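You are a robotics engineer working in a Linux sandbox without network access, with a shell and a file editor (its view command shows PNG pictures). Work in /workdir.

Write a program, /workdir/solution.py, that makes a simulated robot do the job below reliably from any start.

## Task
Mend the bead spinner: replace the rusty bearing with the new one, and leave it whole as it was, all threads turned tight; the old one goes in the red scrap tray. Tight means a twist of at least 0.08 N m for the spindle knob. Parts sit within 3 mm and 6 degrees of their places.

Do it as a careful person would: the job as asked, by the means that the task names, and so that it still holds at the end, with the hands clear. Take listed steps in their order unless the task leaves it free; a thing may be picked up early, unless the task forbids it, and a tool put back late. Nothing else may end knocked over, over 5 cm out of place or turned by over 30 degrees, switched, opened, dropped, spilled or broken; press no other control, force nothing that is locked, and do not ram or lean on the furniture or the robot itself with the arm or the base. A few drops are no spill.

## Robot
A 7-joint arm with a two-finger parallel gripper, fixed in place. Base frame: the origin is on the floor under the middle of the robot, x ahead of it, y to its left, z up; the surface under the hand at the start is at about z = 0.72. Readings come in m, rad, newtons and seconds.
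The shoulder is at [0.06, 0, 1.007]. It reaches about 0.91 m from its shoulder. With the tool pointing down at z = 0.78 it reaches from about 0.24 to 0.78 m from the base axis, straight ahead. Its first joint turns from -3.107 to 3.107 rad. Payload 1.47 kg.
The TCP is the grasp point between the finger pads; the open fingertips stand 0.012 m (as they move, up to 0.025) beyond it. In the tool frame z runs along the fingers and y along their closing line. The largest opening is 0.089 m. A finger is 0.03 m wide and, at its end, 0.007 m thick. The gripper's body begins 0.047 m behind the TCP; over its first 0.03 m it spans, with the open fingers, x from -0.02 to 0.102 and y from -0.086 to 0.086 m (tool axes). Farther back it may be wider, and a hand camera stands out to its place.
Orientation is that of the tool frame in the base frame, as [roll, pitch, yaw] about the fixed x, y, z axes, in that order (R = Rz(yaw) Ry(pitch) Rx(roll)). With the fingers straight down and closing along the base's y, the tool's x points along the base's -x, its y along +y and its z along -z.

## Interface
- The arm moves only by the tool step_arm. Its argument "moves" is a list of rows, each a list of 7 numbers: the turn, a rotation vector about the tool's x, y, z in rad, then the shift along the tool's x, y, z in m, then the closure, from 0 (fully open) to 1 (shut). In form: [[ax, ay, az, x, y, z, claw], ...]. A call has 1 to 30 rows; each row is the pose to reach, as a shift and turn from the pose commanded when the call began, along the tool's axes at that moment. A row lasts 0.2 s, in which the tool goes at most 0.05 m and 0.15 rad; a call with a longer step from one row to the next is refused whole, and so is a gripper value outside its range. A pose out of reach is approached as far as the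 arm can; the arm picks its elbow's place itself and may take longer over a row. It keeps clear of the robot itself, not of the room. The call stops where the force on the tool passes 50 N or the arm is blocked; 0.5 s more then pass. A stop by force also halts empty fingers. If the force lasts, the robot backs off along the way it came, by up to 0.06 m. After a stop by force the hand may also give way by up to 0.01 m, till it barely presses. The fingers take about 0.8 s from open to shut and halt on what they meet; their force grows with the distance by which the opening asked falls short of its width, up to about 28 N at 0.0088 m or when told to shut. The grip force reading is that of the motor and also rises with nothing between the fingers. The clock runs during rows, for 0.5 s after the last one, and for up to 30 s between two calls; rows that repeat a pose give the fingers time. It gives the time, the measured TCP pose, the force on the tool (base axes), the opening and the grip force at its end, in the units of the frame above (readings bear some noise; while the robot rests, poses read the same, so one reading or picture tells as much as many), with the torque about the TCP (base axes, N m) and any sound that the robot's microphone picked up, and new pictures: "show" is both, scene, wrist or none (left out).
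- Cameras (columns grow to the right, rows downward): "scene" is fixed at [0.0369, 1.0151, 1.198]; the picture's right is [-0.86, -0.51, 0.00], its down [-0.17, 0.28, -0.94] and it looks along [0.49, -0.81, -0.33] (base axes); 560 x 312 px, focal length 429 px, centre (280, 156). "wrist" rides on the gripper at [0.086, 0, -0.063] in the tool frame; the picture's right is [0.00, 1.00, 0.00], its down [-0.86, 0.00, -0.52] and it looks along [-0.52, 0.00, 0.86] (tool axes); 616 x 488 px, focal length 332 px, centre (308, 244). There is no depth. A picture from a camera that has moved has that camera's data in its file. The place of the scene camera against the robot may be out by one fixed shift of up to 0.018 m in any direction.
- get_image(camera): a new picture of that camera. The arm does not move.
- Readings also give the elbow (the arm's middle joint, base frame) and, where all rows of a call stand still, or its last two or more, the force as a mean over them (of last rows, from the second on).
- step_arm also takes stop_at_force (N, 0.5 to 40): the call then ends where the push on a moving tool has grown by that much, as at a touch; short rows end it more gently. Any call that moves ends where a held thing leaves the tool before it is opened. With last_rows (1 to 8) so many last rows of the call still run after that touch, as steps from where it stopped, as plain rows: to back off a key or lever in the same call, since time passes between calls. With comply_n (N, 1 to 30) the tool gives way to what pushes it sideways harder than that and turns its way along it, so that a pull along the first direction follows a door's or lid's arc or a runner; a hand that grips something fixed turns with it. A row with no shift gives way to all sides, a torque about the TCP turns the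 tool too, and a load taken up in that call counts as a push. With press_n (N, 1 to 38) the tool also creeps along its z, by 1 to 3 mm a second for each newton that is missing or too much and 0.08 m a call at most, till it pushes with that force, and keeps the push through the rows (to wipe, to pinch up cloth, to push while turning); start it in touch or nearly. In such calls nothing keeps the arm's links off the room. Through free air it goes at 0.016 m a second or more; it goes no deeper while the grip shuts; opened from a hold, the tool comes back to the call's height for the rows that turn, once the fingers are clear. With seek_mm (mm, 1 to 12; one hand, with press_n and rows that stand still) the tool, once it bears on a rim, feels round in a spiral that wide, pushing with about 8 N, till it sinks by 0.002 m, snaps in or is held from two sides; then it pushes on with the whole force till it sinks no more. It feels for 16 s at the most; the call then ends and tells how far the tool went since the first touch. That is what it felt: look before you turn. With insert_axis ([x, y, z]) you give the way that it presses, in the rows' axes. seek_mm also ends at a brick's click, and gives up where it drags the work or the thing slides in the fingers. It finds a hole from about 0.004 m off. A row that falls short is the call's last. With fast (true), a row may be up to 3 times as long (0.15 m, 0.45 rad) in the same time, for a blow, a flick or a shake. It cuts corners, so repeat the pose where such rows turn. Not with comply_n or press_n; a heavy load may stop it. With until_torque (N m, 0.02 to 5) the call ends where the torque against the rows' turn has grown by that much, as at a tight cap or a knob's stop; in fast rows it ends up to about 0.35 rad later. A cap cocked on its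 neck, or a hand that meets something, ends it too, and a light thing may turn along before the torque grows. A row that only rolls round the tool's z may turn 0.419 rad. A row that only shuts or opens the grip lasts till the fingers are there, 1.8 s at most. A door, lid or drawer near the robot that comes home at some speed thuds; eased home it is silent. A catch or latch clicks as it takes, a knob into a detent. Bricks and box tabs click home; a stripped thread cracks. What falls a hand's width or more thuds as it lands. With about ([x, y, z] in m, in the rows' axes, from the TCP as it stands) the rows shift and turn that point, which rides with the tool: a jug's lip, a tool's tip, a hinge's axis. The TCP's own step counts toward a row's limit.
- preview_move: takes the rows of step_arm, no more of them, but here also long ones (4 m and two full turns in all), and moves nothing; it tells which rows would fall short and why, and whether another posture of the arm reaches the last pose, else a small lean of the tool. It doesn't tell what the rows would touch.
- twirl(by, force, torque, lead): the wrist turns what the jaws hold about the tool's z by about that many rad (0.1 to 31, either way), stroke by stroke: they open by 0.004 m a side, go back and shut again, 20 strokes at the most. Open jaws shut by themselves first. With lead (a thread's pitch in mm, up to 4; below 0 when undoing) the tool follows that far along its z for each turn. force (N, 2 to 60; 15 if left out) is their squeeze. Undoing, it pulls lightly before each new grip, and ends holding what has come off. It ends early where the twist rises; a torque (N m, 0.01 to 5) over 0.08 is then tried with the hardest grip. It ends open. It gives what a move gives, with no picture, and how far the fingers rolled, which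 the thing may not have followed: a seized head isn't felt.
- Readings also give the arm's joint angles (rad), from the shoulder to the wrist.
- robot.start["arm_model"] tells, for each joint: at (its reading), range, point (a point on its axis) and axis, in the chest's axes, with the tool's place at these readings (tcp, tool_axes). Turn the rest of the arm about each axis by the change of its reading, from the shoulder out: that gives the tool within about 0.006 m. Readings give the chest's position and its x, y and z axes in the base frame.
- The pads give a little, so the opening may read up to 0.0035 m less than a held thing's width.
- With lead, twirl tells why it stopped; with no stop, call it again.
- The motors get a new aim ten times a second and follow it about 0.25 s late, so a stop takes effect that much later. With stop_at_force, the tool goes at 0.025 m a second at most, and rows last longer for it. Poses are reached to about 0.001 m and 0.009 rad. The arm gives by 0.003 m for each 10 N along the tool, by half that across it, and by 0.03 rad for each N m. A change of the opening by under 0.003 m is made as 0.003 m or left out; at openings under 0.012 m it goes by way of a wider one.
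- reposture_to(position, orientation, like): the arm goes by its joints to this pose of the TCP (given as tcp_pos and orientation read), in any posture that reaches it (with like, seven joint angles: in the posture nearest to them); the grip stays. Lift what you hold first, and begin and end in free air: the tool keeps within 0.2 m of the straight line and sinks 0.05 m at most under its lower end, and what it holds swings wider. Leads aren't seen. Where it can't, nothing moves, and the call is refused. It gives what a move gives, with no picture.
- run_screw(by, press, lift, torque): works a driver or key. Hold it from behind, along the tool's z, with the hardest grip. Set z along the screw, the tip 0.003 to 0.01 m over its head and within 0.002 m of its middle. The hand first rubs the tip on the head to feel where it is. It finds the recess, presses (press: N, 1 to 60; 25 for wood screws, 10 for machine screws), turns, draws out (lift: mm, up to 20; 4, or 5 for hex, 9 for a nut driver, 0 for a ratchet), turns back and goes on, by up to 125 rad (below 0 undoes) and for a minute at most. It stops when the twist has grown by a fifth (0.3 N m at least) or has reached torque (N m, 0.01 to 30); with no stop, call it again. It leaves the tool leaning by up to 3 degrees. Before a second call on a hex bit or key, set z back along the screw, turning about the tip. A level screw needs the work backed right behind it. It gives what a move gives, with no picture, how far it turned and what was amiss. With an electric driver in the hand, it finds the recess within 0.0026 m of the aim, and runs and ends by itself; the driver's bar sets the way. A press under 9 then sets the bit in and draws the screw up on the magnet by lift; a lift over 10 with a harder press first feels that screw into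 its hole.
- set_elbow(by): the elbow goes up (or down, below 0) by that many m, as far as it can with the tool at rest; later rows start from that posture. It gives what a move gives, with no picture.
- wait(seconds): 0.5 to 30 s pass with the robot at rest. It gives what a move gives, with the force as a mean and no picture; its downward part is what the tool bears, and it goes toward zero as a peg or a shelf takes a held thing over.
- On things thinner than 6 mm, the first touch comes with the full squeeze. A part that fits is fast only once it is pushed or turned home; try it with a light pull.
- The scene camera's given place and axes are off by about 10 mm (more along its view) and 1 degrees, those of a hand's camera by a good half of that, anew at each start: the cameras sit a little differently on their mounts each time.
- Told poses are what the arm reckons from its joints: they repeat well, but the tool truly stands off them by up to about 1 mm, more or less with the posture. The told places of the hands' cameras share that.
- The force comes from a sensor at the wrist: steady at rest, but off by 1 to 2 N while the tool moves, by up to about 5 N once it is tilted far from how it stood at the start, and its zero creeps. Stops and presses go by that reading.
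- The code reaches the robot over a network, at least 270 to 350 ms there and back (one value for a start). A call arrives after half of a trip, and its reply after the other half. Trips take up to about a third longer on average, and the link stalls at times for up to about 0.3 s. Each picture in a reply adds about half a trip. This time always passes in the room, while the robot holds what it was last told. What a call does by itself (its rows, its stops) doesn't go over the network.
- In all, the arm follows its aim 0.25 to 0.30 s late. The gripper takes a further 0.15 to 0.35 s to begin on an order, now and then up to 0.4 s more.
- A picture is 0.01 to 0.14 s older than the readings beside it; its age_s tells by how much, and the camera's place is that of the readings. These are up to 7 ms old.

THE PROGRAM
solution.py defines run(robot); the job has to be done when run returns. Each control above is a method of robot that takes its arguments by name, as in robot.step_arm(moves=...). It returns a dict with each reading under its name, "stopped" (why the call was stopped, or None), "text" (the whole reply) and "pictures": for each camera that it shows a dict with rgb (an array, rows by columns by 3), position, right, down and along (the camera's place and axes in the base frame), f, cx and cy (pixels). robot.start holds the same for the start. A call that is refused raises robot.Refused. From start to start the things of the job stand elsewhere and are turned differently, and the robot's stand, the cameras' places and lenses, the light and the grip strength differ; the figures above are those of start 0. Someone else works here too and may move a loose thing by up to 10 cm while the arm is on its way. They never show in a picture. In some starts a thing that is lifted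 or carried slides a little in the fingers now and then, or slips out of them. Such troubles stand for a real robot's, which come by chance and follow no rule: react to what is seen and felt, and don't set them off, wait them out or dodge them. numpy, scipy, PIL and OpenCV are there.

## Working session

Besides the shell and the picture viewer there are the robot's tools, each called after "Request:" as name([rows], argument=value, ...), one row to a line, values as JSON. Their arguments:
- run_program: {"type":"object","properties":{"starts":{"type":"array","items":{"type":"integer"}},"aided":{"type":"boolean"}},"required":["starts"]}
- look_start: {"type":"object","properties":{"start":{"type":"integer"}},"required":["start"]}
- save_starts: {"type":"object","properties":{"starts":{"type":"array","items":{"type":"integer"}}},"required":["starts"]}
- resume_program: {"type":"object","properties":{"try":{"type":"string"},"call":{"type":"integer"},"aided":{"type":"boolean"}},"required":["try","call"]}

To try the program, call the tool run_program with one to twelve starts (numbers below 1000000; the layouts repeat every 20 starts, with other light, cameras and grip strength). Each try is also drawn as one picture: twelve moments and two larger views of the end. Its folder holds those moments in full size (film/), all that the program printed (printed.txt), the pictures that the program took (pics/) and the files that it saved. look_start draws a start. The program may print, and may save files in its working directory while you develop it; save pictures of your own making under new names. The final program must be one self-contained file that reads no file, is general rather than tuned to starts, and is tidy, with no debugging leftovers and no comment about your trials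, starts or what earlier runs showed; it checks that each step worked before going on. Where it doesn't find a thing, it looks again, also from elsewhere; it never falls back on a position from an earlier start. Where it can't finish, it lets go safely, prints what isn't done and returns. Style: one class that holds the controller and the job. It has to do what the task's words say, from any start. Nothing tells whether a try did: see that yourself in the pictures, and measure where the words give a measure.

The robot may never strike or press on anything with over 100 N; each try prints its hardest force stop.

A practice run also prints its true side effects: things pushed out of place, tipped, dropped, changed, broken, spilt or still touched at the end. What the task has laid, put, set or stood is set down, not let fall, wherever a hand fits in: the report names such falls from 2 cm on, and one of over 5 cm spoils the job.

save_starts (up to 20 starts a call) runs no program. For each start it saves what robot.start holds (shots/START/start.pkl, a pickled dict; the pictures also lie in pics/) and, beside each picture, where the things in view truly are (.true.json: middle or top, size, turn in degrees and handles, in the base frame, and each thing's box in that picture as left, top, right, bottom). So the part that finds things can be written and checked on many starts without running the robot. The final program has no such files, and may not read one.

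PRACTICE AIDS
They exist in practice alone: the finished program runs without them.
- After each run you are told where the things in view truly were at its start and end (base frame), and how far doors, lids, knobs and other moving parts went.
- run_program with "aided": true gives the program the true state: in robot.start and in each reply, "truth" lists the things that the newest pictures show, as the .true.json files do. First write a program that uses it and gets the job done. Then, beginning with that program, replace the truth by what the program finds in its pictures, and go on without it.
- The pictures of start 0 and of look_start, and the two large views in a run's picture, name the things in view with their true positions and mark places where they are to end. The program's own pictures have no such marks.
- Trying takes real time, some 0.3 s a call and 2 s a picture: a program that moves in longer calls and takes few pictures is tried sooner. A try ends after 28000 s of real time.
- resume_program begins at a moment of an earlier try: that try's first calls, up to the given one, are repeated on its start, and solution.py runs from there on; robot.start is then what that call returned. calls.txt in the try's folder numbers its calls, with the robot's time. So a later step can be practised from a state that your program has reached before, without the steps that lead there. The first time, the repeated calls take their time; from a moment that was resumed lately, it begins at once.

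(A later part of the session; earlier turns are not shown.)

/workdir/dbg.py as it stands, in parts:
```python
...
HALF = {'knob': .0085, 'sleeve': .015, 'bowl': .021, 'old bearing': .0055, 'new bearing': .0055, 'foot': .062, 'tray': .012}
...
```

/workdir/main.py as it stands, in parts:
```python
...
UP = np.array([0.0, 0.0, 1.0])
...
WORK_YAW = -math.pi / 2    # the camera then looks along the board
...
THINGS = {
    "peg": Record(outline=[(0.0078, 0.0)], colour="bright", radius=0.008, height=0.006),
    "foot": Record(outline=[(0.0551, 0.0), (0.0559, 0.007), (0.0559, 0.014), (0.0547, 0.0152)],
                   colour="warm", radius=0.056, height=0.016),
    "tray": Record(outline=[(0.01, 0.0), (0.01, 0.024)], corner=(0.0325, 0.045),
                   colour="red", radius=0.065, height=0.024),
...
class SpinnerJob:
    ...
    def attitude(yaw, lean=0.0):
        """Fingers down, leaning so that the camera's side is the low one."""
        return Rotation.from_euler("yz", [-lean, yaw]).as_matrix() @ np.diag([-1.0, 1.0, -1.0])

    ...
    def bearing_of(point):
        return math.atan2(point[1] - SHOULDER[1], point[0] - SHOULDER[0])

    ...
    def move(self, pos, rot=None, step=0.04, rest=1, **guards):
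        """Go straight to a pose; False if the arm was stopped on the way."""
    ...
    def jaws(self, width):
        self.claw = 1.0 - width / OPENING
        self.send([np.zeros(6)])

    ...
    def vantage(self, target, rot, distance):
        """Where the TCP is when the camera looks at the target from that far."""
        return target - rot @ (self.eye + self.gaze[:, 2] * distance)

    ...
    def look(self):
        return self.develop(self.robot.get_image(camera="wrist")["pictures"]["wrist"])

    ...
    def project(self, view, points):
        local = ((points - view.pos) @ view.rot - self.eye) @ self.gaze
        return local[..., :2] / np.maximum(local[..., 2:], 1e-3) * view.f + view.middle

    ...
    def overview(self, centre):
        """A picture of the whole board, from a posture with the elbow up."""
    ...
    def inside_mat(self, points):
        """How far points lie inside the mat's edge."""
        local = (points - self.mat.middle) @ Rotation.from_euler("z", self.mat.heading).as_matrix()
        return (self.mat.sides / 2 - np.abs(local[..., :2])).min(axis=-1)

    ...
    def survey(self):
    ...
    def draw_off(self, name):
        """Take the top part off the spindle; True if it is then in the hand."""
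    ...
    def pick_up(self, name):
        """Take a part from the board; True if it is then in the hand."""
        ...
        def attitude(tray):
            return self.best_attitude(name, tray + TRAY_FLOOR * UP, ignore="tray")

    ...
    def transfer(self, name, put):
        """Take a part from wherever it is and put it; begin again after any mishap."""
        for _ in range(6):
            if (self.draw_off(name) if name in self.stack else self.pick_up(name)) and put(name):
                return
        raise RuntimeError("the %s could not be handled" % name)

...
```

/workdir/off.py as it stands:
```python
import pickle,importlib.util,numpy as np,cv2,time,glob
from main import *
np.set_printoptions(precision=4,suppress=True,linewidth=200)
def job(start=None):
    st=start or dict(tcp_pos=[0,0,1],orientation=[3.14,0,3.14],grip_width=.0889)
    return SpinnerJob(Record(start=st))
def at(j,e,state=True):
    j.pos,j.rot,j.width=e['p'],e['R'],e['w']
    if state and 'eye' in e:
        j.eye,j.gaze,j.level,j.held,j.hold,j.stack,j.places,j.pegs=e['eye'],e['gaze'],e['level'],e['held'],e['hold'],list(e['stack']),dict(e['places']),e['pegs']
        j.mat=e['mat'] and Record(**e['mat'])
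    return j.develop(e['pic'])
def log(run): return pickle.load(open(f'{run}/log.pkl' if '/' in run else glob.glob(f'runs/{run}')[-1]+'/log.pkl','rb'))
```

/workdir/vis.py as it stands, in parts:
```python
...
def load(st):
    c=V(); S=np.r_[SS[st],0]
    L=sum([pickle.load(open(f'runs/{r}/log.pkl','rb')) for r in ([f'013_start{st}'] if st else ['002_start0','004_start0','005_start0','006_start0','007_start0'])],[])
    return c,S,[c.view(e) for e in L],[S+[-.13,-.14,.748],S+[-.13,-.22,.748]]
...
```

```bash
cd /workdir
for s in 2 4 5 6 8 11; do echo == $s; grep -h 'X knob' runs/017_start$s/full.txt | cut -c1-260; done; grep -h -A14 TEXT runs/017_start4/full.txt | head -50 | cut -c1-330
```

```text
== 2
 288.3 #67 X knob seek (0, 0) f2.5 S1.7[-10.5  -2.3] F[5.1, 4.6, 4.9] tilt0.7 [] F [5.1, 4.6] foot [-8.  2.] rel [-0.6 -0.1 -0.2] dt 21
== 4
 266.6 #63 X knob seek (0, 0) f0.0 F [0.2, -0.1] foot [0. 0.] rel [-0.8  0.3 -0.2] dt 6
 281.8 #70 X knob seek (1.5, 0) f2.9 S0.2[-0.6  0.3] F[-1.6, -0.9, 0.1] tilt0.7 [stopped in row 3: it sank and bears again, or is held from t] F [-1.6, -0.9] foot [0. 0.] rel [-0.5  0.3  0. ] dt 12
 290.7 #76 X knob seek (0, 2) f1.7 F [1.3, -1.5] foot [0. 0.] rel [-0.8 -0.2  0.5] dt 6
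 310.5 #83 X knob seek (-3, 0) f3.9 S1.2[ 0.2 -0.7] F[3.1, 1.5, -1.5] tilt1.2 [stopped in row 3: it sank and bears again, or is held from t] F [3.1, 1.5] foot [-2.  0.] rel [-0.7  0.6  0. ] dt 16
 338.0 #90 X knob seek (2.5, -2.5) f3.8 S0.1[-3.1  1.4] F[6.5, 2.8, 5.5] tilt0.9 [] F [6.5, 2.8] foot [ 0. -1.] rel [-0.3  0.3 -0.1] dt 24
== 5
 266.6 #63 X knob seek (0, 0) f0.2 F [-0.4, 0.6] foot [0. 0.] rel [-1.3  0.2  0. ] dt 6
 292.3 #70 X knob seek (1.5, 0) f4.1 S0.4[-8.4 -0.9] F[3.0, 5.3, 4.5] tilt0.2 [] F [3.0, 5.3] foot [-5.  0.] rel [-0.6  0.3 -0.8] dt 23
== 6
 283.6 #67 X knob comp (0, 0) f4.6 C2.2[-0.6  0.9] F[-1.8, -1.6, 7.1] tilt0.3 [] f2.2 C2.1[-0.6  0.9] F[-0.1, -1.1, 5.9] tilt0.4 [] f2.1 F [2.0, 1.8] foot [0. 0.] rel [-0.3  0.5  2.2] dt 14
 300.3 #77 X knob comp (1.5, 0) f5.8 C2.2[-1.9  0.4] F[-2.0, -0.7, 6.2] tilt0.3 [] f2.2 C2.1[-1.8  0.4] F[-0.4, -0.2, 4.6] tilt0.1 [] f2.1 F [1.9, 1.3] foot [0. 0.] rel [-0.4  0.3  2.2] dt 14
 316.7 #87 X knob comp (0, 2) f6.2 C2.3[-0.2 -1. ] F[-0.8, -0.6, 4.7] tilt0.1 [] f2.3 C2.3[-0.2 -1. ] F[-1.2, -0.8, 6.2] tilt0.3 [] f2.3 F [0.4, -0.1] foot [0. 0.] rel [-0.2 -0.   2.4] dt 13
 333.3 #97 X knob comp (-3, 0) f6.3 C2.3[2.7 0.9] F[-0.7, -2.0, 6.3] tilt0.6 [] f2.3 C2.2[2.7 0.9] F[-1.5, -1.0, 6.3] tilt0.3 [] f2.2 F [0.0, -0.5] foot [0. 0.] rel [0.2 0.4 2.3] dt 13
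 350.6 #107 X knob comp (2.5, -2.5) f6.1 C6.1[0.5 0.2] F[0.5, 0.4, 5.1] tilt0.2 [] f6.1 C6.0[-0.  -0.2] F[-1.3, -0.8, 5.8] tilt0.3 [] f6.1 F [-0.6, -0.8] foot [0. 0.] rel [0.3 0.8 3.2] dt 14
== 8
 275.0 #64 X knob comp (0, 0) f0.5 F [0.2, 0.4] foot [0. 0.] rel [-0.6  0.3  0.2] dt 6
 285.0 #70 X knob comp (1.5, 0) f2.4 C0.5[-1.   0.7] F[-0.5, 0.3, 4.6] tilt0.5 [] F [-0.5, 0.3] foot [0. 0.] rel [-0.2  0.5  0.2] dt 8
 296.3 #77 X knob comp (0, 2) f3.5 C0.3[ 0.5 -1.5] F[-0.1, 0.9, 5.2] tilt0.2 [] F [-0.1, 0.9] foot [0. 0.] rel [-0.7  0.  -0. ] dt 8
 312.8 #87 X knob comp (-3, 0) f4.4 C4.3[0.2 0.5] F[0.3, 0.5, 4.1] tilt0.4 [] f4.6 C4.5[-0.5  0.2] F[-0.6, 0.0, 4.9] tilt0.6 [] f4.6 F [-0.7, 0.3] foot [0. 0.] rel [-0.7  0.3  1.3] dt 13
 330.8 #97 X knob comp (2.5, -2.5) f4.7 C4.6[0.7 0.6] F[-1.2, -0.6, 6.6] tilt0.1 [] f4.7 C4.6[0.3 0.4] F[-0.4, -0.2, 4.9] tilt0.3 [] f4.6 F [-0.2, 0.4] foot [0. 0.] rel [0.1 0.2 0.3] dt 15
== 11
 282.1 #66 X knob comp (0, 0) f-0.4 F [-0.1, -0.2] foot [0. 0.] rel [ 0.1 -0.1 -0.6] dt 6
 293.4 #73 X knob comp (1.5, 0) f3.1 C-0.1[-1.2  0.3] F[1.8, 0.9, 3.6] tilt0.2 [] F [1.8, 0.9] foot [0. 0.] rel [ 0.3  0.1 -0.3] dt 8
 304.9 #80 X knob comp (0, 2) f3.1 C-0.2[ 0.3 -1.4] F[-0.9, -0.3, 5.6] tilt0.2 [] F [-0.9, -0.3] foot [0. 0.] rel [ 0.   0.6 -0.4] dt 8
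 322.1 #90 X knob comp (-3, 0) f3.7 C3.6[0.6 0.4] F[0.4, -0.8, 5.2] tilt0.3 [] f3.7 C3.7[0.3 0.2] F[0.6, -0.5, 4.9] tilt0.3 [] f3.7 F [0.1, 0.0] foot [0. 0.] rel [-0.3 -0.4  0.5] dt 14
 340.3 #100 X knob comp (2.5, -2.5) f3.6 C3.6[-0.3  0. ] F[0.7, -0.7, 5.1] tilt0.1 [] f3.5 C3.5[-1.4 -0.1] F[0.5, -0.5, 4.4] tilt0.3 [] f3.6 F [0.2, -0.2] foot [0. 0.] rel [-0.5  0.5  0.4] dt 15
 281.8 #70 TEXT time_s: 281.8
tcp_pos: [0.4819, 0.2136, 0.8915]
orientation: [-3.135, 0.009, 1.567]
ft_force: [-1.6, -0.9, 0.1]
mean force: [-0.48, -0.31, 5.1]
torque: [0.02, 0.03, 0.02]
grip_width: 0.0216
grip_force: 27.4
joint angles: [0.141, 0.113, 0.337, 2.138, -0.054, 0.906, -1.058]
elbow: [0.1389, 0.0289, 1.2921]
joints allow a turn about the tool's z of: [4.014, -1.92]
the tool went since the first touch: [-0.0006, 0.0001, -0.0027]
chest position: [0.0, 0.0001, 1.007]
chest axes: [[1.0, 0.0, 0.0], [0.0, 1.0, 0.0], [0.0, 0.0, 1.0]]
stopped in row 3: it sank and bears again, or is held from two sides; the commanded pose is now the measured one
--
 310.5 #83 TEXT time_s: 310.5
tcp_pos: [0.477, 0.2125, 0.8925]
orientation: [3.126, -0.004, 1.557]
ft_force: [3.1, 1.5, -1.5]
mean force: [0.46, 0.01, 5.05]
torque: [-0.04, 0.2, 0.0]
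grip_width: 0.0216
grip_force: 27.8
joint angles: [0.141, 0.079, 0.335, 2.183, -0.04, 0.869, -1.054]
elbow: [0.1289, 0.027, 1.2952]
joints allow a turn about the tool's z of: [4.014, -1.92]
the tool went since the first touch: [-0.0003, -0.0014, -0.0029]
chest position: [0.0001, 0.0001, 1.007]
chest axes: [[1.0, 0.0, -0.0001], [0.0, 1.0, 0.0], [0.0001, 0.0, 1.0]]
stopped in row 3: it sank and bears again, or is held from two sides; the commanded pose is now the measured one
--
 338.0 #90 TEXT time_s: 338.0
tcp_pos: [0.4746, 0.2101, 0.8914]
orientation: [3.14, -0.012, 0.761]
ft_force: [6.5, 2.8, 5.5]
mean force: [0.48, 0.33, 5.31]
torque: [0.04, -0.14, 0.02]
grip_width: 0.0216
grip_force: 27.6
joint angles: [0.168, 0.072, 0.305, 2.194, -0.024, 0.869, -0.274]
elbow: [0.127, 0.0267, 1.2959]
joints allow a turn about the tool's z of: [3.316, -2.793]
the tool went since the first touch: [-0.0037, 0.0012, -0.0037]
chest position: [0.0001, 0.0001, 1.007]
chest axes: [[1.0, 0.0, -0.0001], [0.0, 1.0, 0.0], [0.0001, 0.0, 1.0]]
 338.0 #90 X knob seek (2.5, -2.5) f3.8 S0.1[-3.1  1.4] F[6.5, 2.8, 5.5] tilt0.9 [] F [6.5, 2.8] foot [ 0. -1.] rel [-0.3  0.3 -0.1] dt 24
--
 400.7 #114 TEXT time_s: 400.7
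tcp_pos: [0.469, 0.2095, 0.8625]
```

```bash
cd /workdir; for s in 0 1 2 3 4 5 6 7 8 9 11 12; do echo == $s; grep -hE '!! (TRUE|SOUND)|left the|calibrate False|!! HOLD' runs/017_start$s/full.txt | grep -v 'old bearing true' | cut -c1-150 | head -12; done; grep -B14 'pick failed' runs/017_start1/full.txt runs/017_start3/full.txt -h| cut -c1-170
```

```text
== 0
 315.2 #82 !! TRUE knob moved [0.43  0.025 0.752] -> [0.476 0.047 0.753] tilt 0 yaw -72.0
 315.2 #83 !! TRUE knob moved [0.476 0.047 0.753] -> [0.48  0.049 0.752] tilt 0 yaw -72.0
 780.0 #322 !! HOLD knob true-believed [-7.8 37.5 99.1] tilt 167 z 0.753 w 0.0
 780.0 #322 stop stopped in row 5: the held thing left the tool; the commanded pose is  z 0.8703 F [-0.6, 0.8, 0.3]
== 1
 413.6 #132 !! HOLD knob true-believed [1.  0.2 2. ] tilt 0 z 0.78 w 0.0216
 848.5 #351 !! TRUE knob moved [ 0.38  -0.075  0.752] -> [ 0.462 -0.029  0.752] tilt 0 yaw -82.0
== 2
 288.3 #67 !! TRUE bowl moved [0.485 0.314 0.806] -> [0.477 0.316 0.808] tilt 3 yaw -82.0
 288.3 #67 !! TRUE sleeve moved [0.485 0.314 0.842] -> [0.476 0.315 0.844] tilt 3 yaw -82.0
 288.3 #67 !! TRUE foot moved [0.485 0.314 0.806] -> [0.477 0.316 0.808] tilt 3 yaw -82.0
 288.3 #67 !! HOLD knob true-believed [-0.6 -0.1 -0.2] tilt 3 z 0.875 w 0.0216
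 290.2 #68 !! TRUE bowl moved [0.477 0.316 0.808] -> [0.472 0.31  0.82 ] tilt 0 yaw -78.0
 290.2 #68 !! TRUE sleeve moved [0.476 0.315 0.844] -> [0.472 0.31  0.856] tilt 0 yaw -78.0
 290.2 #68 !! TRUE foot moved [0.477 0.316 0.808] -> [0.472 0.31  0.82 ] tilt 0 yaw -78.0
 290.2 #68 !! HOLD knob true-believed [ 0.2 -0.7  0.1] tilt 0 z 0.887 w 0.0216
 291.4 #69 !! TRUE bowl moved [0.472 0.31  0.82 ] -> [0.473 0.31  0.836] tilt 0 yaw -78.0
 291.4 #69 !! TRUE sleeve moved [0.472 0.31  0.856] -> [0.473 0.31  0.872] tilt 0 yaw -78.0
 291.4 #69 !! TRUE foot moved [0.472 0.31  0.82 ] -> [0.473 0.31  0.836] tilt 0 yaw -78.0
 292.7 #70 !! TRUE bowl moved [0.473 0.31  0.836] -> [0.484 0.315 0.831] tilt 0 yaw -78.0
== 3
 392.8 #126 stop stopped in row 6: the held thing left the tool; the commanded pose is  z 0.7854 F [-0.5, 0.1, 0.3]
 409.6 #135 !! HOLD sleeve true-believed [ 0.4 -0.3  0. ] tilt 0 z 0.771 w 0.0156
 683.4 #272 !! HOLD knob true-believed [ 0.3 -0.3  1.8] tilt 0 z 0.893 w 0.0217
 761.3 #312 !! HOLD knob true-believed [ 0.3 -0.4  3.1] tilt 1 z 0.78 w 0.0217
 904.9 #384 !! HOLD knob true-believed [ 0.5 -0.1  3.4] tilt 1 z 0.894 w 0.0217
== 4
 268.5 #64 !! TRUE bowl moved [0.485 0.214 0.806] -> [0.482 0.213 0.806] tilt 0 yaw -90.0
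 268.5 #64 !! TRUE sleeve moved [0.485 0.214 0.842] -> [0.482 0.213 0.842] tilt 0 yaw -90.0
 268.5 #64 !! TRUE foot moved [0.485 0.214 0.806] -> [0.482 0.213 0.806] tilt 0 yaw -90.0
 310.5 #83 !! TRUE sleeve moved [0.481 0.213 0.842] -> [0.478 0.212 0.843] tilt 1 yaw -89.0
 312.4 #84 !! TRUE bowl moved [0.479 0.212 0.807] -> [0.476 0.211 0.806] tilt 0 yaw -90.0
 312.4 #84 !! TRUE foot moved [0.479 0.212 0.807] -> [0.476 0.211 0.806] tilt 0 yaw -90.0
 312.4 #84 !! HOLD knob true-believed [-1.1 -0.1  0. ] tilt 2 z 0.895 w 0.0216
 339.9 #91 !! TRUE bowl moved [0.475 0.21  0.807] -> [0.47  0.21  0.806] tilt 0 yaw -88.0
 339.9 #91 !! TRUE sleeve moved [0.475 0.21  0.843] -> [0.47  0.209 0.842] tilt 0 yaw -81.0
 339.9 #91 !! TRUE foot moved [0.476 0.21  0.807] -> [0.47  0.209 0.806] tilt 0 yaw -89.0
 352.2 #97 !! HOLD knob true-believed [-0.4  0.   0.4] tilt 0 z 0.752 w 0.0316
== 5
 292.3 #70 !! TRUE bowl moved [0.483 0.213 0.806] -> [0.478 0.213 0.808] tilt 2 yaw -85.0
 292.3 #70 !! TRUE sleeve moved [0.483 0.213 0.842] -> [0.477 0.212 0.844] tilt 2 yaw -85.0
 292.3 #70 !! TRUE foot moved [0.483 0.213 0.806] -> [0.478 0.213 0.808] tilt 2 yaw -85.0
 292.3 #70 !! HOLD knob true-believed [-0.6  0.3 -0.8] tilt 2 z 0.874 w 0.022
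 294.1 #71 !! TRUE bowl moved [0.478 0.213 0.808] -> [0.474 0.208 0.825] tilt 1 yaw -82.0
 294.1 #71 !! TRUE sleeve moved [0.477 0.212 0.844] -> [0.474 0.208 0.861] tilt 1 yaw -82.0
 294.1 #71 !! TRUE foot moved [0.478 0.213 0.808] -> [0.474 0.208 0.825] tilt 1 yaw -82.0
 295.1 #72 !! TRUE bowl moved [0.474 0.208 0.825] -> [0.474 0.208 0.832] tilt 1 yaw -82.0
 295.1 #72 !! TRUE sleeve moved [0.474 0.208 0.861] -> [0.474 0.208 0.868] tilt 1 yaw -82.0
 295.1 #72 !! TRUE foot moved [0.474 0.208 0.825] -> [0.474 0.208 0.832] tilt 1 yaw -82.0
 296.3 #73 !! TRUE bowl moved [0.474 0.208 0.832] -> [0.484 0.213 0.831] tilt 0 yaw -83.0
 296.3 #73 !! TRUE sleeve moved [0.474 0.208 0.868] -> [0.484 0.213 0.867] tilt 0 yaw -83.0
== 6
 268.7 #58 !! HOLD knob true-believed [0.1 0.5 3. ] tilt 1 z 0.892 w 0.0221
 302.1 #78 !! TRUE bowl moved [0.484 0.264 0.806] -> [0.481 0.263 0.806] tilt 0 yaw -90.0
 302.1 #78 !! TRUE sleeve moved [0.484 0.264 0.842] -> [0.481 0.263 0.842] tilt 0 yaw -90.0
 302.1 #78 !! TRUE foot moved [0.484 0.264 0.806] -> [0.481 0.263 0.806] tilt 0 yaw -90.0
 355.5 #109 !! HOLD knob true-believed [-0.6 -0.2  4.8] tilt 0 z 0.893 w 0.0216
 538.7 #204 !! HOLD bowl true-believed [1.2 0.1 0.4] tilt 2 z 0.887 w 0.0221
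 541.5 #205 !! HOLD bowl true-believed [-0. -0.  0.] tilt 4 z 0.877 w 0.0221
 547.1 #208 !! HOLD bowl true-believed [0.6 0.8 0.4] tilt 2 z 0.862 w 0.0221
 569.0 #218 !! HOLD bowl true-believed [0.3 0.  0.2] tilt 0 z 0.908 w 0.0221
 574.9 #222 !! HOLD bowl true-believed [ 0.6  0.6 -0.1] tilt 2 z 0.889 w 0.0221
 579.0 #224 !! HOLD bowl true-believed [ 0.7  0.1 -0.4] tilt 4 z 0.889 w 0.0221
 595.4 #232 !! HOLD bowl true-believed [-0.9  0.1  1.7] tilt 0 z 0.765 w 0.0319
== 7
 652.2 #247 !! HOLD knob true-believed [ -1.3 -11.9  86.4] tilt 0 z 0.752 w 0.0
 652.2 #247 stop stopped in row 4: the held thing left the tool; the commanded pose is  z 0.8566 F [-0.2, -1.2, -0.4]
 871.4 #359 !! HOLD knob true-believed [-0.7 -2.9 37.8] tilt 0 z 0.752 w 0.0
 871.4 #359 stop stopped in row 5: the held thing left the tool; the commanded pose is  z 0.8076 F [0.0, -1.5, -0.5]
== 8
 291.4 #75 !! HOLD knob true-believed [-0.1  0.7  0.9] tilt 2 z 0.882 w 0.0219
 296.3 #77 !! HOLD knob true-believed [-0.7  0.  -0. ] tilt 0 z 0.873 w 0.0219
 298.1 #78 !! TRUE bowl moved [0.482 0.263 0.806] -> [0.479 0.261 0.806] tilt 0 yaw -90.0
 298.1 #78 !! TRUE sleeve moved [0.482 0.263 0.842] -> [0.479 0.261 0.842] tilt 0 yaw -91.0
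 298.1 #78 !! TRUE foot moved [0.482 0.263 0.806] -> [0.479 0.261 0.806] tilt 0 yaw -90.0
 311.4 #86 !! HOLD knob true-believed [-0.4 -0.1  1.2] tilt 2 z 0.876 w 0.0219
 330.8 #97 !! HOLD knob true-believed [0.1 0.2 0.3] tilt 0 z 0.877 w 0.0219
 566.9 #214 !! HOLD bowl true-believed [ 0.2 -0.3 -0.2] tilt 3 z 0.889 w 0.0219
 583.1 #222 !! HOLD bowl true-believed [-1.4  0.4  2.1] tilt 0 z 0.765 w 0.0321
== 9
 253.8 #60 !! HOLD knob true-believed [-0.8  0.1  1. ] tilt 0 z 0.894 w 0.022
 555.7 #212 !! HOLD knob true-believed [-0.6 -0.6  1.9] tilt 0 z 0.752 w 0.0216
 756.7 #312 !! TRUE knob moved [0.481 0.024 0.752] -> [0.543 0.073 0.752] tilt 0 yaw 147.0
 756.7 #313 !! TRUE knob moved [0.543 0.073 0.752] -> [0.556 0.084 0.752] tilt 0 yaw 146.0
1002.2 #439 !! HOLD knob true-believed [-1.1 -0.6  3.7] tilt 0 z 0.893 w 0.0216
== 11
 283.9 #67 !! TRUE bowl moved [0.435 0.164 0.806] -> [0.432 0.163 0.806] tilt 0 yaw -90.0
 283.9 #67 !! TRUE sleeve moved [0.435 0.164 0.842] -> [0.432 0.163 0.842] tilt 0 yaw -90.0
 283.9 #67 !! TRUE foot moved [0.435 0.164 0.806] -> [0.432 0.163 0.806] tilt 0 yaw -90.0
 295.3 #74 !! TRUE bowl moved [0.432 0.163 0.806] -> [0.429 0.162 0.806] tilt 0 yaw -90.0
 295.3 #74 !! TRUE sleeve moved [0.432 0.163 0.842] -> [0.429 0.162 0.842] tilt 0 yaw -90.0
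 295.3 #74 !! TRUE foot moved [0.432 0.163 0.806] -> [0.429 0.162 0.806] tilt 0 yaw -90.0
 436.0 #150 !! HOLD sleeve true-believed [-0.4 -0.  -0.4] tilt 2 z 0.847 w 0.018
 442.4 #153 !! HOLD sleeve true-believed [-0.9 -0.2  0. ] tilt 0 z 0.901 w 0.018
 537.3 #198 !! HOLD bowl true-believed [-1.1  0.3 -0.2] tilt 2 z 0.878 w 0.022
 557.2 #207 !! HOLD bowl true-believed [-0.8 -0.1  0. ] tilt 0 z 0.895 w 0.022
 577.9 #216 !! HOLD bowl true-believed [ 0.3 -0.1 -0.1] tilt 2 z 0.889 w 0.022
 598.8 #223 !! HOLD bowl true-believed [-0.2 -0.2 -0.2] tilt 0 z 0.795 w 0.022
== 12
 267.0 #62 !! HOLD knob true-believed [-1.8  0.7  2.3] tilt 1 z 0.78 w 0.0215
 773.1 #320 !! HOLD knob true-believed [0.4 0.1 3.2] tilt 0 z 0.893 w 0.0215
 858.0 #364 !! HOLD knob true-believed [-0.4  0.1  2.5] tilt 0 z 0.752 w 0.0215
 991.3 #434 !! HOLD knob true-believed [ -6.6 -58.9 112.7] tilt 90 z 0.755 w 0.0
 991.3 #434 !! SOUND ['heard: thud']
 991.3 #434 stop stopped in row 22: the held thing left the tool; the commanded pose is z 0.8865 F [-0.5, -0.6, -0.7]
 791.6 #321 X knob fast [ 1.  1. -0.] [ 0.  1. -1.] [ 1. -0.  1.] [ 1.  0. -0.] 
 799.1 #324 stop stopped in row 6: the force on the tool changed by as much as was aske z 0.771 F [-0.1, 0.4, 0.3]
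 802.4 #326 > pick_up sleeve
 808.4 #330 pic 52 detect sleeve 0.01 [ 0.4653 -0.0763  0.744 ] err [ 0.3 -0.3  0. ] cpu 0.0 q [ 0.1  0.  -0.3  2.4  0.   0.7 -1.8]
 808.4 #330 > clamp sleeve
 819.8 #335 HOLD sleeve true-believed [ 0.5 -0.2  0.5] tilt 0 z 0.77 w 0.0156
 826.8 #340 X sleeve fast [ 1. -0.  0.] [ 1.  0. -0.] [ 0.  1. -1.] [0. 0. 0.] 
 834.0 #343 stop stopped in row 6: the force on the tool changed by as much as was aske z 0.7793 F [-0.2, 0.5, 0.6]
 837.3 #345 > pick_up knob
 843.0 #349 pic 55 detect knob 0.01 [ 0.3804 -0.0757  0.744 ] err [ 0.4 -0.7  0.5] cpu 0.0 q [ 0.  -0.2 -0.3  2.7 -0.1  0.6 -1.7]
 843.0 #349 > clamp knob
 848.5 #351 !! TRUE knob moved [ 0.38  -0.075  0.752] -> [ 0.462 -0.029  0.752] tilt 0 yaw -82.0
 855.2 #355 < clamp knob False w 0.032 T [0.0, 0.02, 0.01]
 855.2 #355 < pick_up knob False w 0.032 T [0.0, 0.02, 0.01]
 855.2 #355 X knob pick failed (array([ 0.462, -0.029,  0.752]), 0, -82.0)
--
 331.9 #93 X knob fast [ 1. -0.  0.] [-0.  0.  0.] [ 1. -0. -0.] [ 1. -1. -0.] 
 339.0 #96 stop stopped in row 6: the force on the tool changed by as much as was aske z 0.7714 F [-0.6, 0.1, 0.8]
 342.2 #98 > pick_up sleeve
 348.0 #102 pic 16 detect sleeve 0.01 [ 0.5657 -0.0264  0.7443] err [ 0.7 -0.4  0.3] cpu 0.0 q [-0.2  0.3  0.1  2.1 -0.   0.8 -1.6]
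 348.0 #102 > clamp sleeve
 358.8 #107 HOLD sleeve true-believed [-0.1 -0.7  1. ] tilt 0 z 0.771 w 0.0156
 365.6 #112 X sleeve fast [-0. -1.  1.] [0. 0. 1.] [-0.  0.  1.] [ 0.  0. -0.] 
 372.7 #115 stop stopped in row 6: the force on the tool changed by as much as was aske z 0.7793 F [-0.8, 0.2, 1.0]
 375.8 #117 > pick_up knob
 381.4 #121 pic 19 detect knob 0.01 [ 0.4801 -0.0267  0.7443] err [ 0.1 -0.7  0.8] cpu 0.0 q [-0.2  0.1  0.1  2.4 -0.   0.7 -1.6]
 381.4 #121 > clamp knob
 392.8 #126 HOLD knob true-believed [ 0.6  0.8 14.9] tilt 0 z 0.752 w 0.0
 392.8 #126 stop stopped in row 6: the held thing left the tool; the commanded pose is  z 0.7854 F [-0.5, 0.1, 0.3]
 392.8 #126 < pick_up knob False w 0.0 T [-0.01, -0.08, -0.01]
 392.8 #126 X knob pick failed (array([ 0.482, -0.026,  0.752]), 0, -81.0)
```

```bash
cd /workdir; python3 - <<'E'
from off import *
for r in ['017_start6','016_start12','017_start12','017_start0']:
    L=log(r); print(r,[(i,e['held']) for i,e in enumerate(L) if e['held']][:30], len(L))
E
python3 - <<'E'
import pickle,cv2,numpy as np
items=[('017_start6',11),('017_start6',17),('017_start6',23),('017_start6',29),('016_start12',20),('016_start7',30)]
ims=[]
for r,i in items:
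    e=pickle.load(open(f'/workdir/runs/{r}/log.pkl','rb'))[i]
    im=np.ascontiguousarray(e['pic']['rgb'][:,:,::-1]); cv2.putText(im,f"{r} {i} {e['held']}",(5,20),0,0.6,(0,255,255),2); ims.append(im)
cv2.imwrite('/workdir/v/a.png',np.vstack([np.hstack(ims[:3]),np.hstack(ims[3:])]))
E
```

```text
017_start6 [(12, 'knob'), (13, 'knob'), (14, 'knob'), (15, 'knob'), (16, 'knob'), (18, 'sleeve'), (19, 'sleeve'), (20, 'sleeve'), (21, 'sleeve'), (22, 'sleeve'), (24, 'bowl'), (25, 'bowl'), (26, 'bowl'), (27, 'bowl'), (28, 'bowl'), (30, 'old bearing'), (31, 'old bearing'), (32, 'old bearing'), (33, 'old bearing'), (34, 'old bearing')] 36
016_start12 [(15, 'old bearing'), (20, 'new bearing'), (21, 'new bearing'), (22, 'new bearing'), (23, 'new bearing'), (24, 'new bearing'), (25, 'new bearing'), (26, 'new bearing'), (36, 'new bearing'), (37, 'new bearing'), (38, 'new bearing'), (39, 'new bearing'), (40, 'new bearing'), (41, 'new bearing'), (42, 'new bearing'), (43, 'new bearing'), (44, 'new bearing'), (47, 'new bearing'), (48, 'new bearing'), (49, 'new bearing'), (50, 'new bearing'), (51, 'new bearing'), (52, 'new bearing'), (53, 'new bearing'), (54, 'new bearing'), (55, 'new bearing'), (58, 'new bearing'), (59, 'new bearing'), (60, 'new bearing'), (61, 'new bearing')] 79
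017_start12 [(14, 'knob'), (15, 'knob'), (17, 'sleeve'), (18, 'sleeve'), (20, 'knob'), (21, 'knob'), (23, 'sleeve'), (24, 'sleeve'), (26, 'knob'), (27, 'knob'), (29, 'sleeve'), (30, 'sleeve'), (32, 'knob'), (33, 'knob'), (35, 'sleeve'), (36, 'sleeve'), (38, 'knob'), (39, 'knob'), (41, 'sleeve'), (42, 'sleeve'), (44, 'knob'), (45, 'knob'), (47, 'sleeve'), (48, 'sleeve'), (50, 'knob'), (51, 'knob'), (53, 'sleeve'), (54, 'sleeve'), (56, 'knob'), (57, 'knob')] 75
017_start0 [(15, 'knob'), (16, 'knob'), (18, 'sleeve'), (19, 'sleeve'), (21, 'knob'), (22, 'knob'), (24, 'sleeve'), (25, 'sleeve'), (27, 'knob'), (28, 'knob'), (30, 'sleeve'), (31, 'sleeve'), (33, 'knob'), (34, 'knob'), (36, 'sleeve'), (37, 'sleeve'), (39, 'knob'), (40, 'knob'), (42, 'sleeve'), (43, 'sleeve'), (45, 'knob'), (46, 'knob'), (48, 'sleeve'), (49, 'sleeve'), (51, 'knob'), (52, 'knob'), (55, 'sleeve'), (56, 'sleeve'), (59, 'sleeve'), (60, 'sleeve')] 68
```

View /workdir/v/a.png

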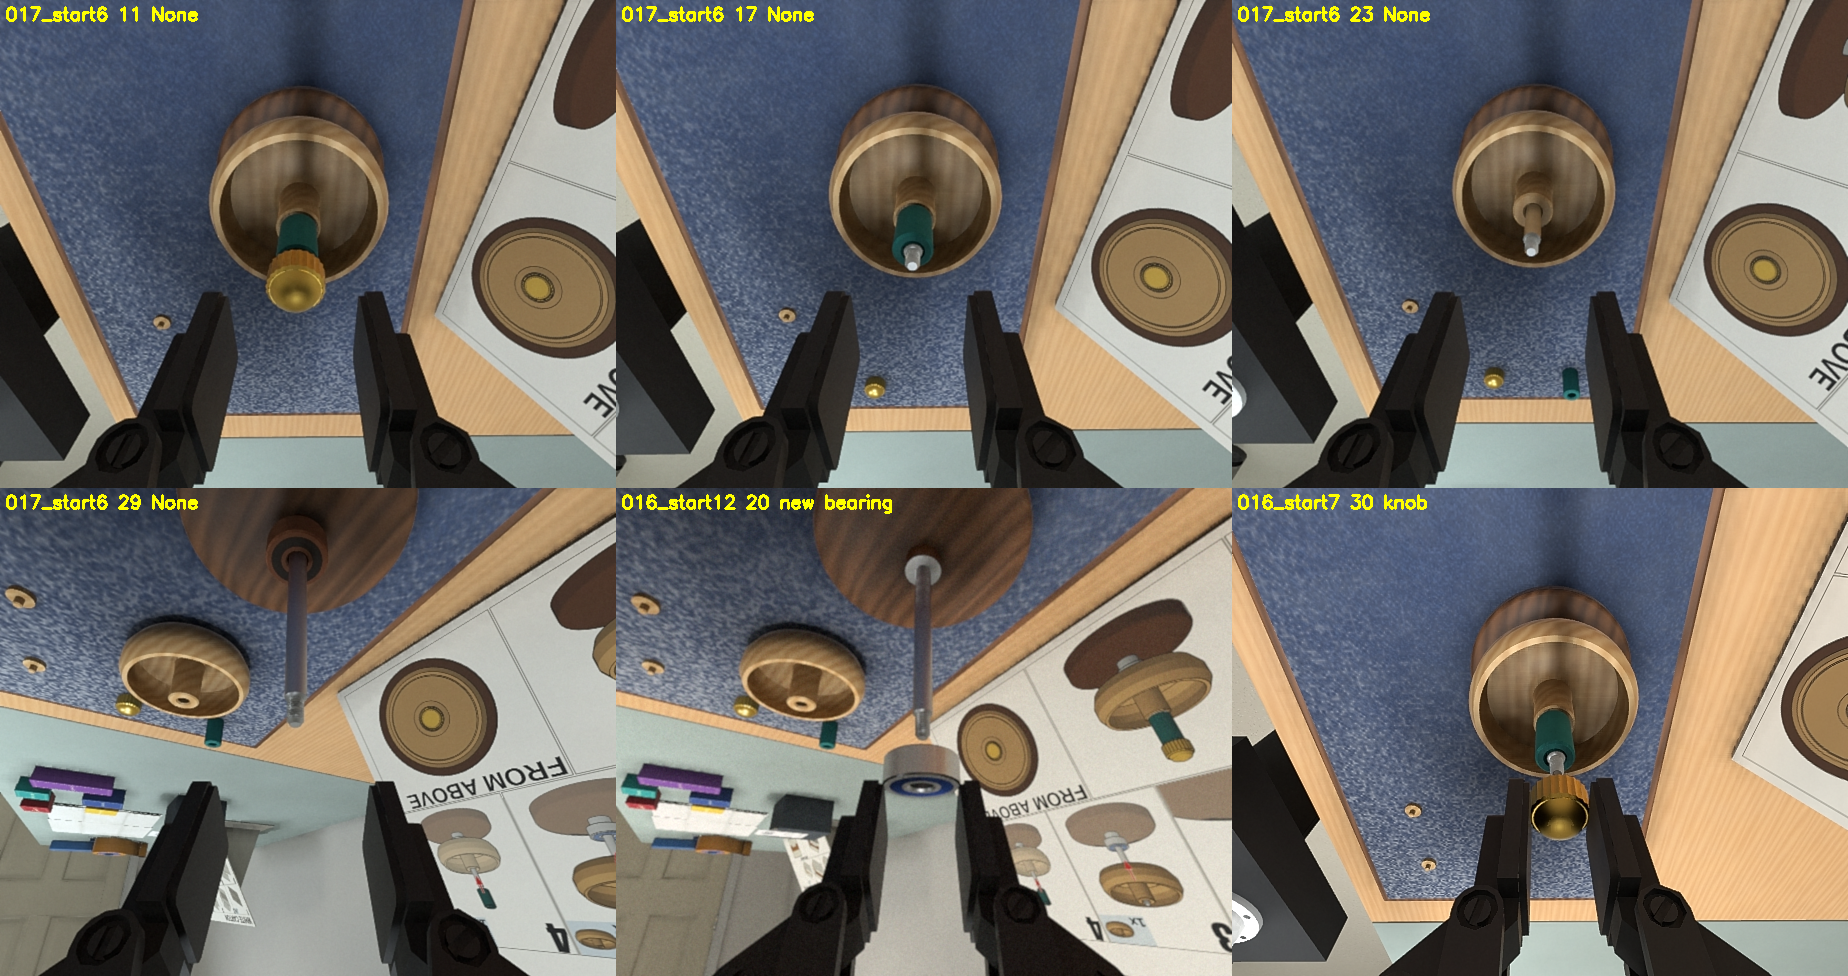

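```bash
cd /workdir; python3 - <<'E'
from off import *
ims=[]
for r in ['017_start0','017_start12']:
    L=log(r); j=job()
    for i,e in enumerate(L):
        c,t,y=e['T'].get('knob',(None,0,0))
        if t>10:
            v=at(j,e); px=j.project(v,c[None])[0]; print(r,i,e['name'],e['held'],px,t,y)
            if 0<px[0]<616 and 0<px[1]<488 and len(ims)<(5 if r.endswith('t0') else 8):
                x,y=px.astype(int); h=40
                im=cv2.copyMakeBorder(e['pic']['rgb'][:,:,::-1],h,h,h,h,0)[y:y+2*h,x:x+2*h]
                ims.append(cv2.resize(im,(400,400),interpolation=cv2.INTER_CUBIC))
while len(ims)%4: ims.append(ims[0]*0)
cv2.imwrite('v/a.png',np.vstack([np.hstack(ims[k:k+4]) for k in range(0,len(ims),4)]))
E
```

```text
017_start0 52  knob [366.4622 229.6897] 179 -119.0
017_start0 53  None [119.7144 272.5868] 180 -119.0
017_start0 54 pick_up sleeve None [214.8948 261.4127] 180 -119.0
017_start0 55  sleeve [194.5103 316.9492] 180 -119.0
017_start0 56  sleeve [241.2176 200.5754] 180 -119.0
017_start0 57  None [118.1072 273.4429] 180 -119.0
017_start0 58 pick_up sleeve None [215.2738 261.411 ] 180 -119.0
017_start0 59  sleeve [194.7137 319.0593] 180 -119.0
017_start0 60  sleeve [238.8062 200.7732] 180 -119.0
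017_start0 61 pick_up sleeve None [216.1706 260.9708] 180 -119.0
017_start0 62  sleeve [195.3488 316.7301] 180 -119.0
017_start0 63  sleeve [239.6248 201.0973] 180 -119.0
017_start0 64 pick_up sleeve None [215.9681 259.29  ] 180 -119.0
017_start0 65  sleeve [195.393  317.7207] 180 -119.0
017_start0 66  sleeve [238.6618 198.4386] 180 -119.0
017_start0 67  None [210.0131 277.3827] 180 -119.0
017_start12 69  knob [216.2138 211.1706] 90 97.0
017_start12 70  None [111.668  196.3694] 90 97.0
017_start12 71 pick_up sleeve None [ 29.7598 253.3189] 90 97.0
017_start12 72  sleeve [-40.2714 309.912 ] 90 97.0
017_start12 73  sleeve [111.9504 193.909 ] 90 97.0
017_start12 74  None [ 13.345 269.999] 90 97.0
```

View /workdir/v/a.png

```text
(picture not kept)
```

```bash
cd /workdir
cat > x2.py <<'E'

class X(Dbg):
    def p(s, *a):
        line = '%6.1f #%d ' % (s.reply['time_s'], s.ncall) + ' '.join(map(str, a))
        open('full.txt', 'a').write(line + '\n')
        if a and a[0] == 'X': print(line[2:], flush=True)
    def truths(s, reply):
        super().truths(reply)
        if reply.get('truth'): s.raw = reply['truth']
    def drop(s, name, rng):
        from_spindle = name in s.stack
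        if not (s.draw_off(name) if from_spindle else s.pick_up(name)): return True
        tilt = rng.uniform(-1, 1) * (.15 if name == 'bowl' else .6)
        if from_spindle:
            goal = s.places['foot'] + ([.01, .2, 0] if name == 'old bearing' else [rng.uniform(-.05, .03), -.2, 0])
            d = (goal - s.pos) * [1, 1, 0]; d /= np.linalg.norm(d); how = rng.uniform(.01, .09)
            pos = s.pos + d * how + .005 * UP
        else:
            how = rng.uniform(.02, .13); pos = s.pos + how * UP
            s.move(pos)
        if THINGS[name].lean: tilt = -abs(tilt)
        rot = s.rot @ Rotation.from_euler('y', -tilt).as_matrix()
        s.move(pos + s.rot @ s.hold - rot @ s.hold, rot)
        s.jaws(THINGS[name].width + .006); s.held = None; s.places.pop(name, None)
        s.claw = 0.; s.move(np.r_[s.pos[:2], s.level + .2], step=.02)
        s.ctx.append('drop ' + name)
        s.overview(s.mat.middle); s.log[-1]['raw'] = s.raw
        c, t, yaw = s.T[name]; seen = name in s.fresh
        s.p('X', name, 'S' if from_spindle else 'M', 'how %.3f tilt %.2f ->' % (how, tilt), ((c - s.places['foot']) * 1000).round(), t, 'pic', len(s.log) - 1, '' if seen else 'UNSEEN')
        if seen and .27 < np.linalg.norm(c[:2]) < .75 and c[2] > .7:
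            for yaw, lean in ((s.bearing_of(c) - .3, 0.), (-.95, -.45), (-1.7, 0.)):
                rot = s.attitude(yaw, lean); s.move(s.vantage(np.r_[c[:2], s.level + .01], rot, .27 if not lean else .25), rot, rest=2); s.look()
        s.ctx.pop()
        base = c - HALF[name] * UP
        if np.linalg.norm((c - s.places['foot'])[:2]) < .003 and t < 5: s.stack.append(name); return True
        s.places[name] = np.r_[c[:2], s.level]
        return seen and t < 3 and abs(base[2] - s.level) < .005 and s.inside_mat(base) > .01
def run(robot):
    j = X(robot); rng = np.random.default_rng(int(robot.start['tcp_pos'][0] * 1e4))
    try:
        j.survey()
        for name in ('knob', 'sleeve', 'bowl', 'old bearing', 'new bearing'):
            for k in range(1 if name == 'sleeve' else 3):
                try:
                    if not j.drop(name, rng): break
                except RuntimeError as e: j.p('X', name, e); break
            if name in j.stack: j.transfer(name, j.park)
    except Exception: print(traceback.format_exc()[-400:])
    finally:
        j.look(); pickle.dump(j.log, open('log.pkl', 'wb'))
E
cat main.py dbg.py x2.py > solution.py; python3 -c "import solution"
```

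```text
(no output)
```

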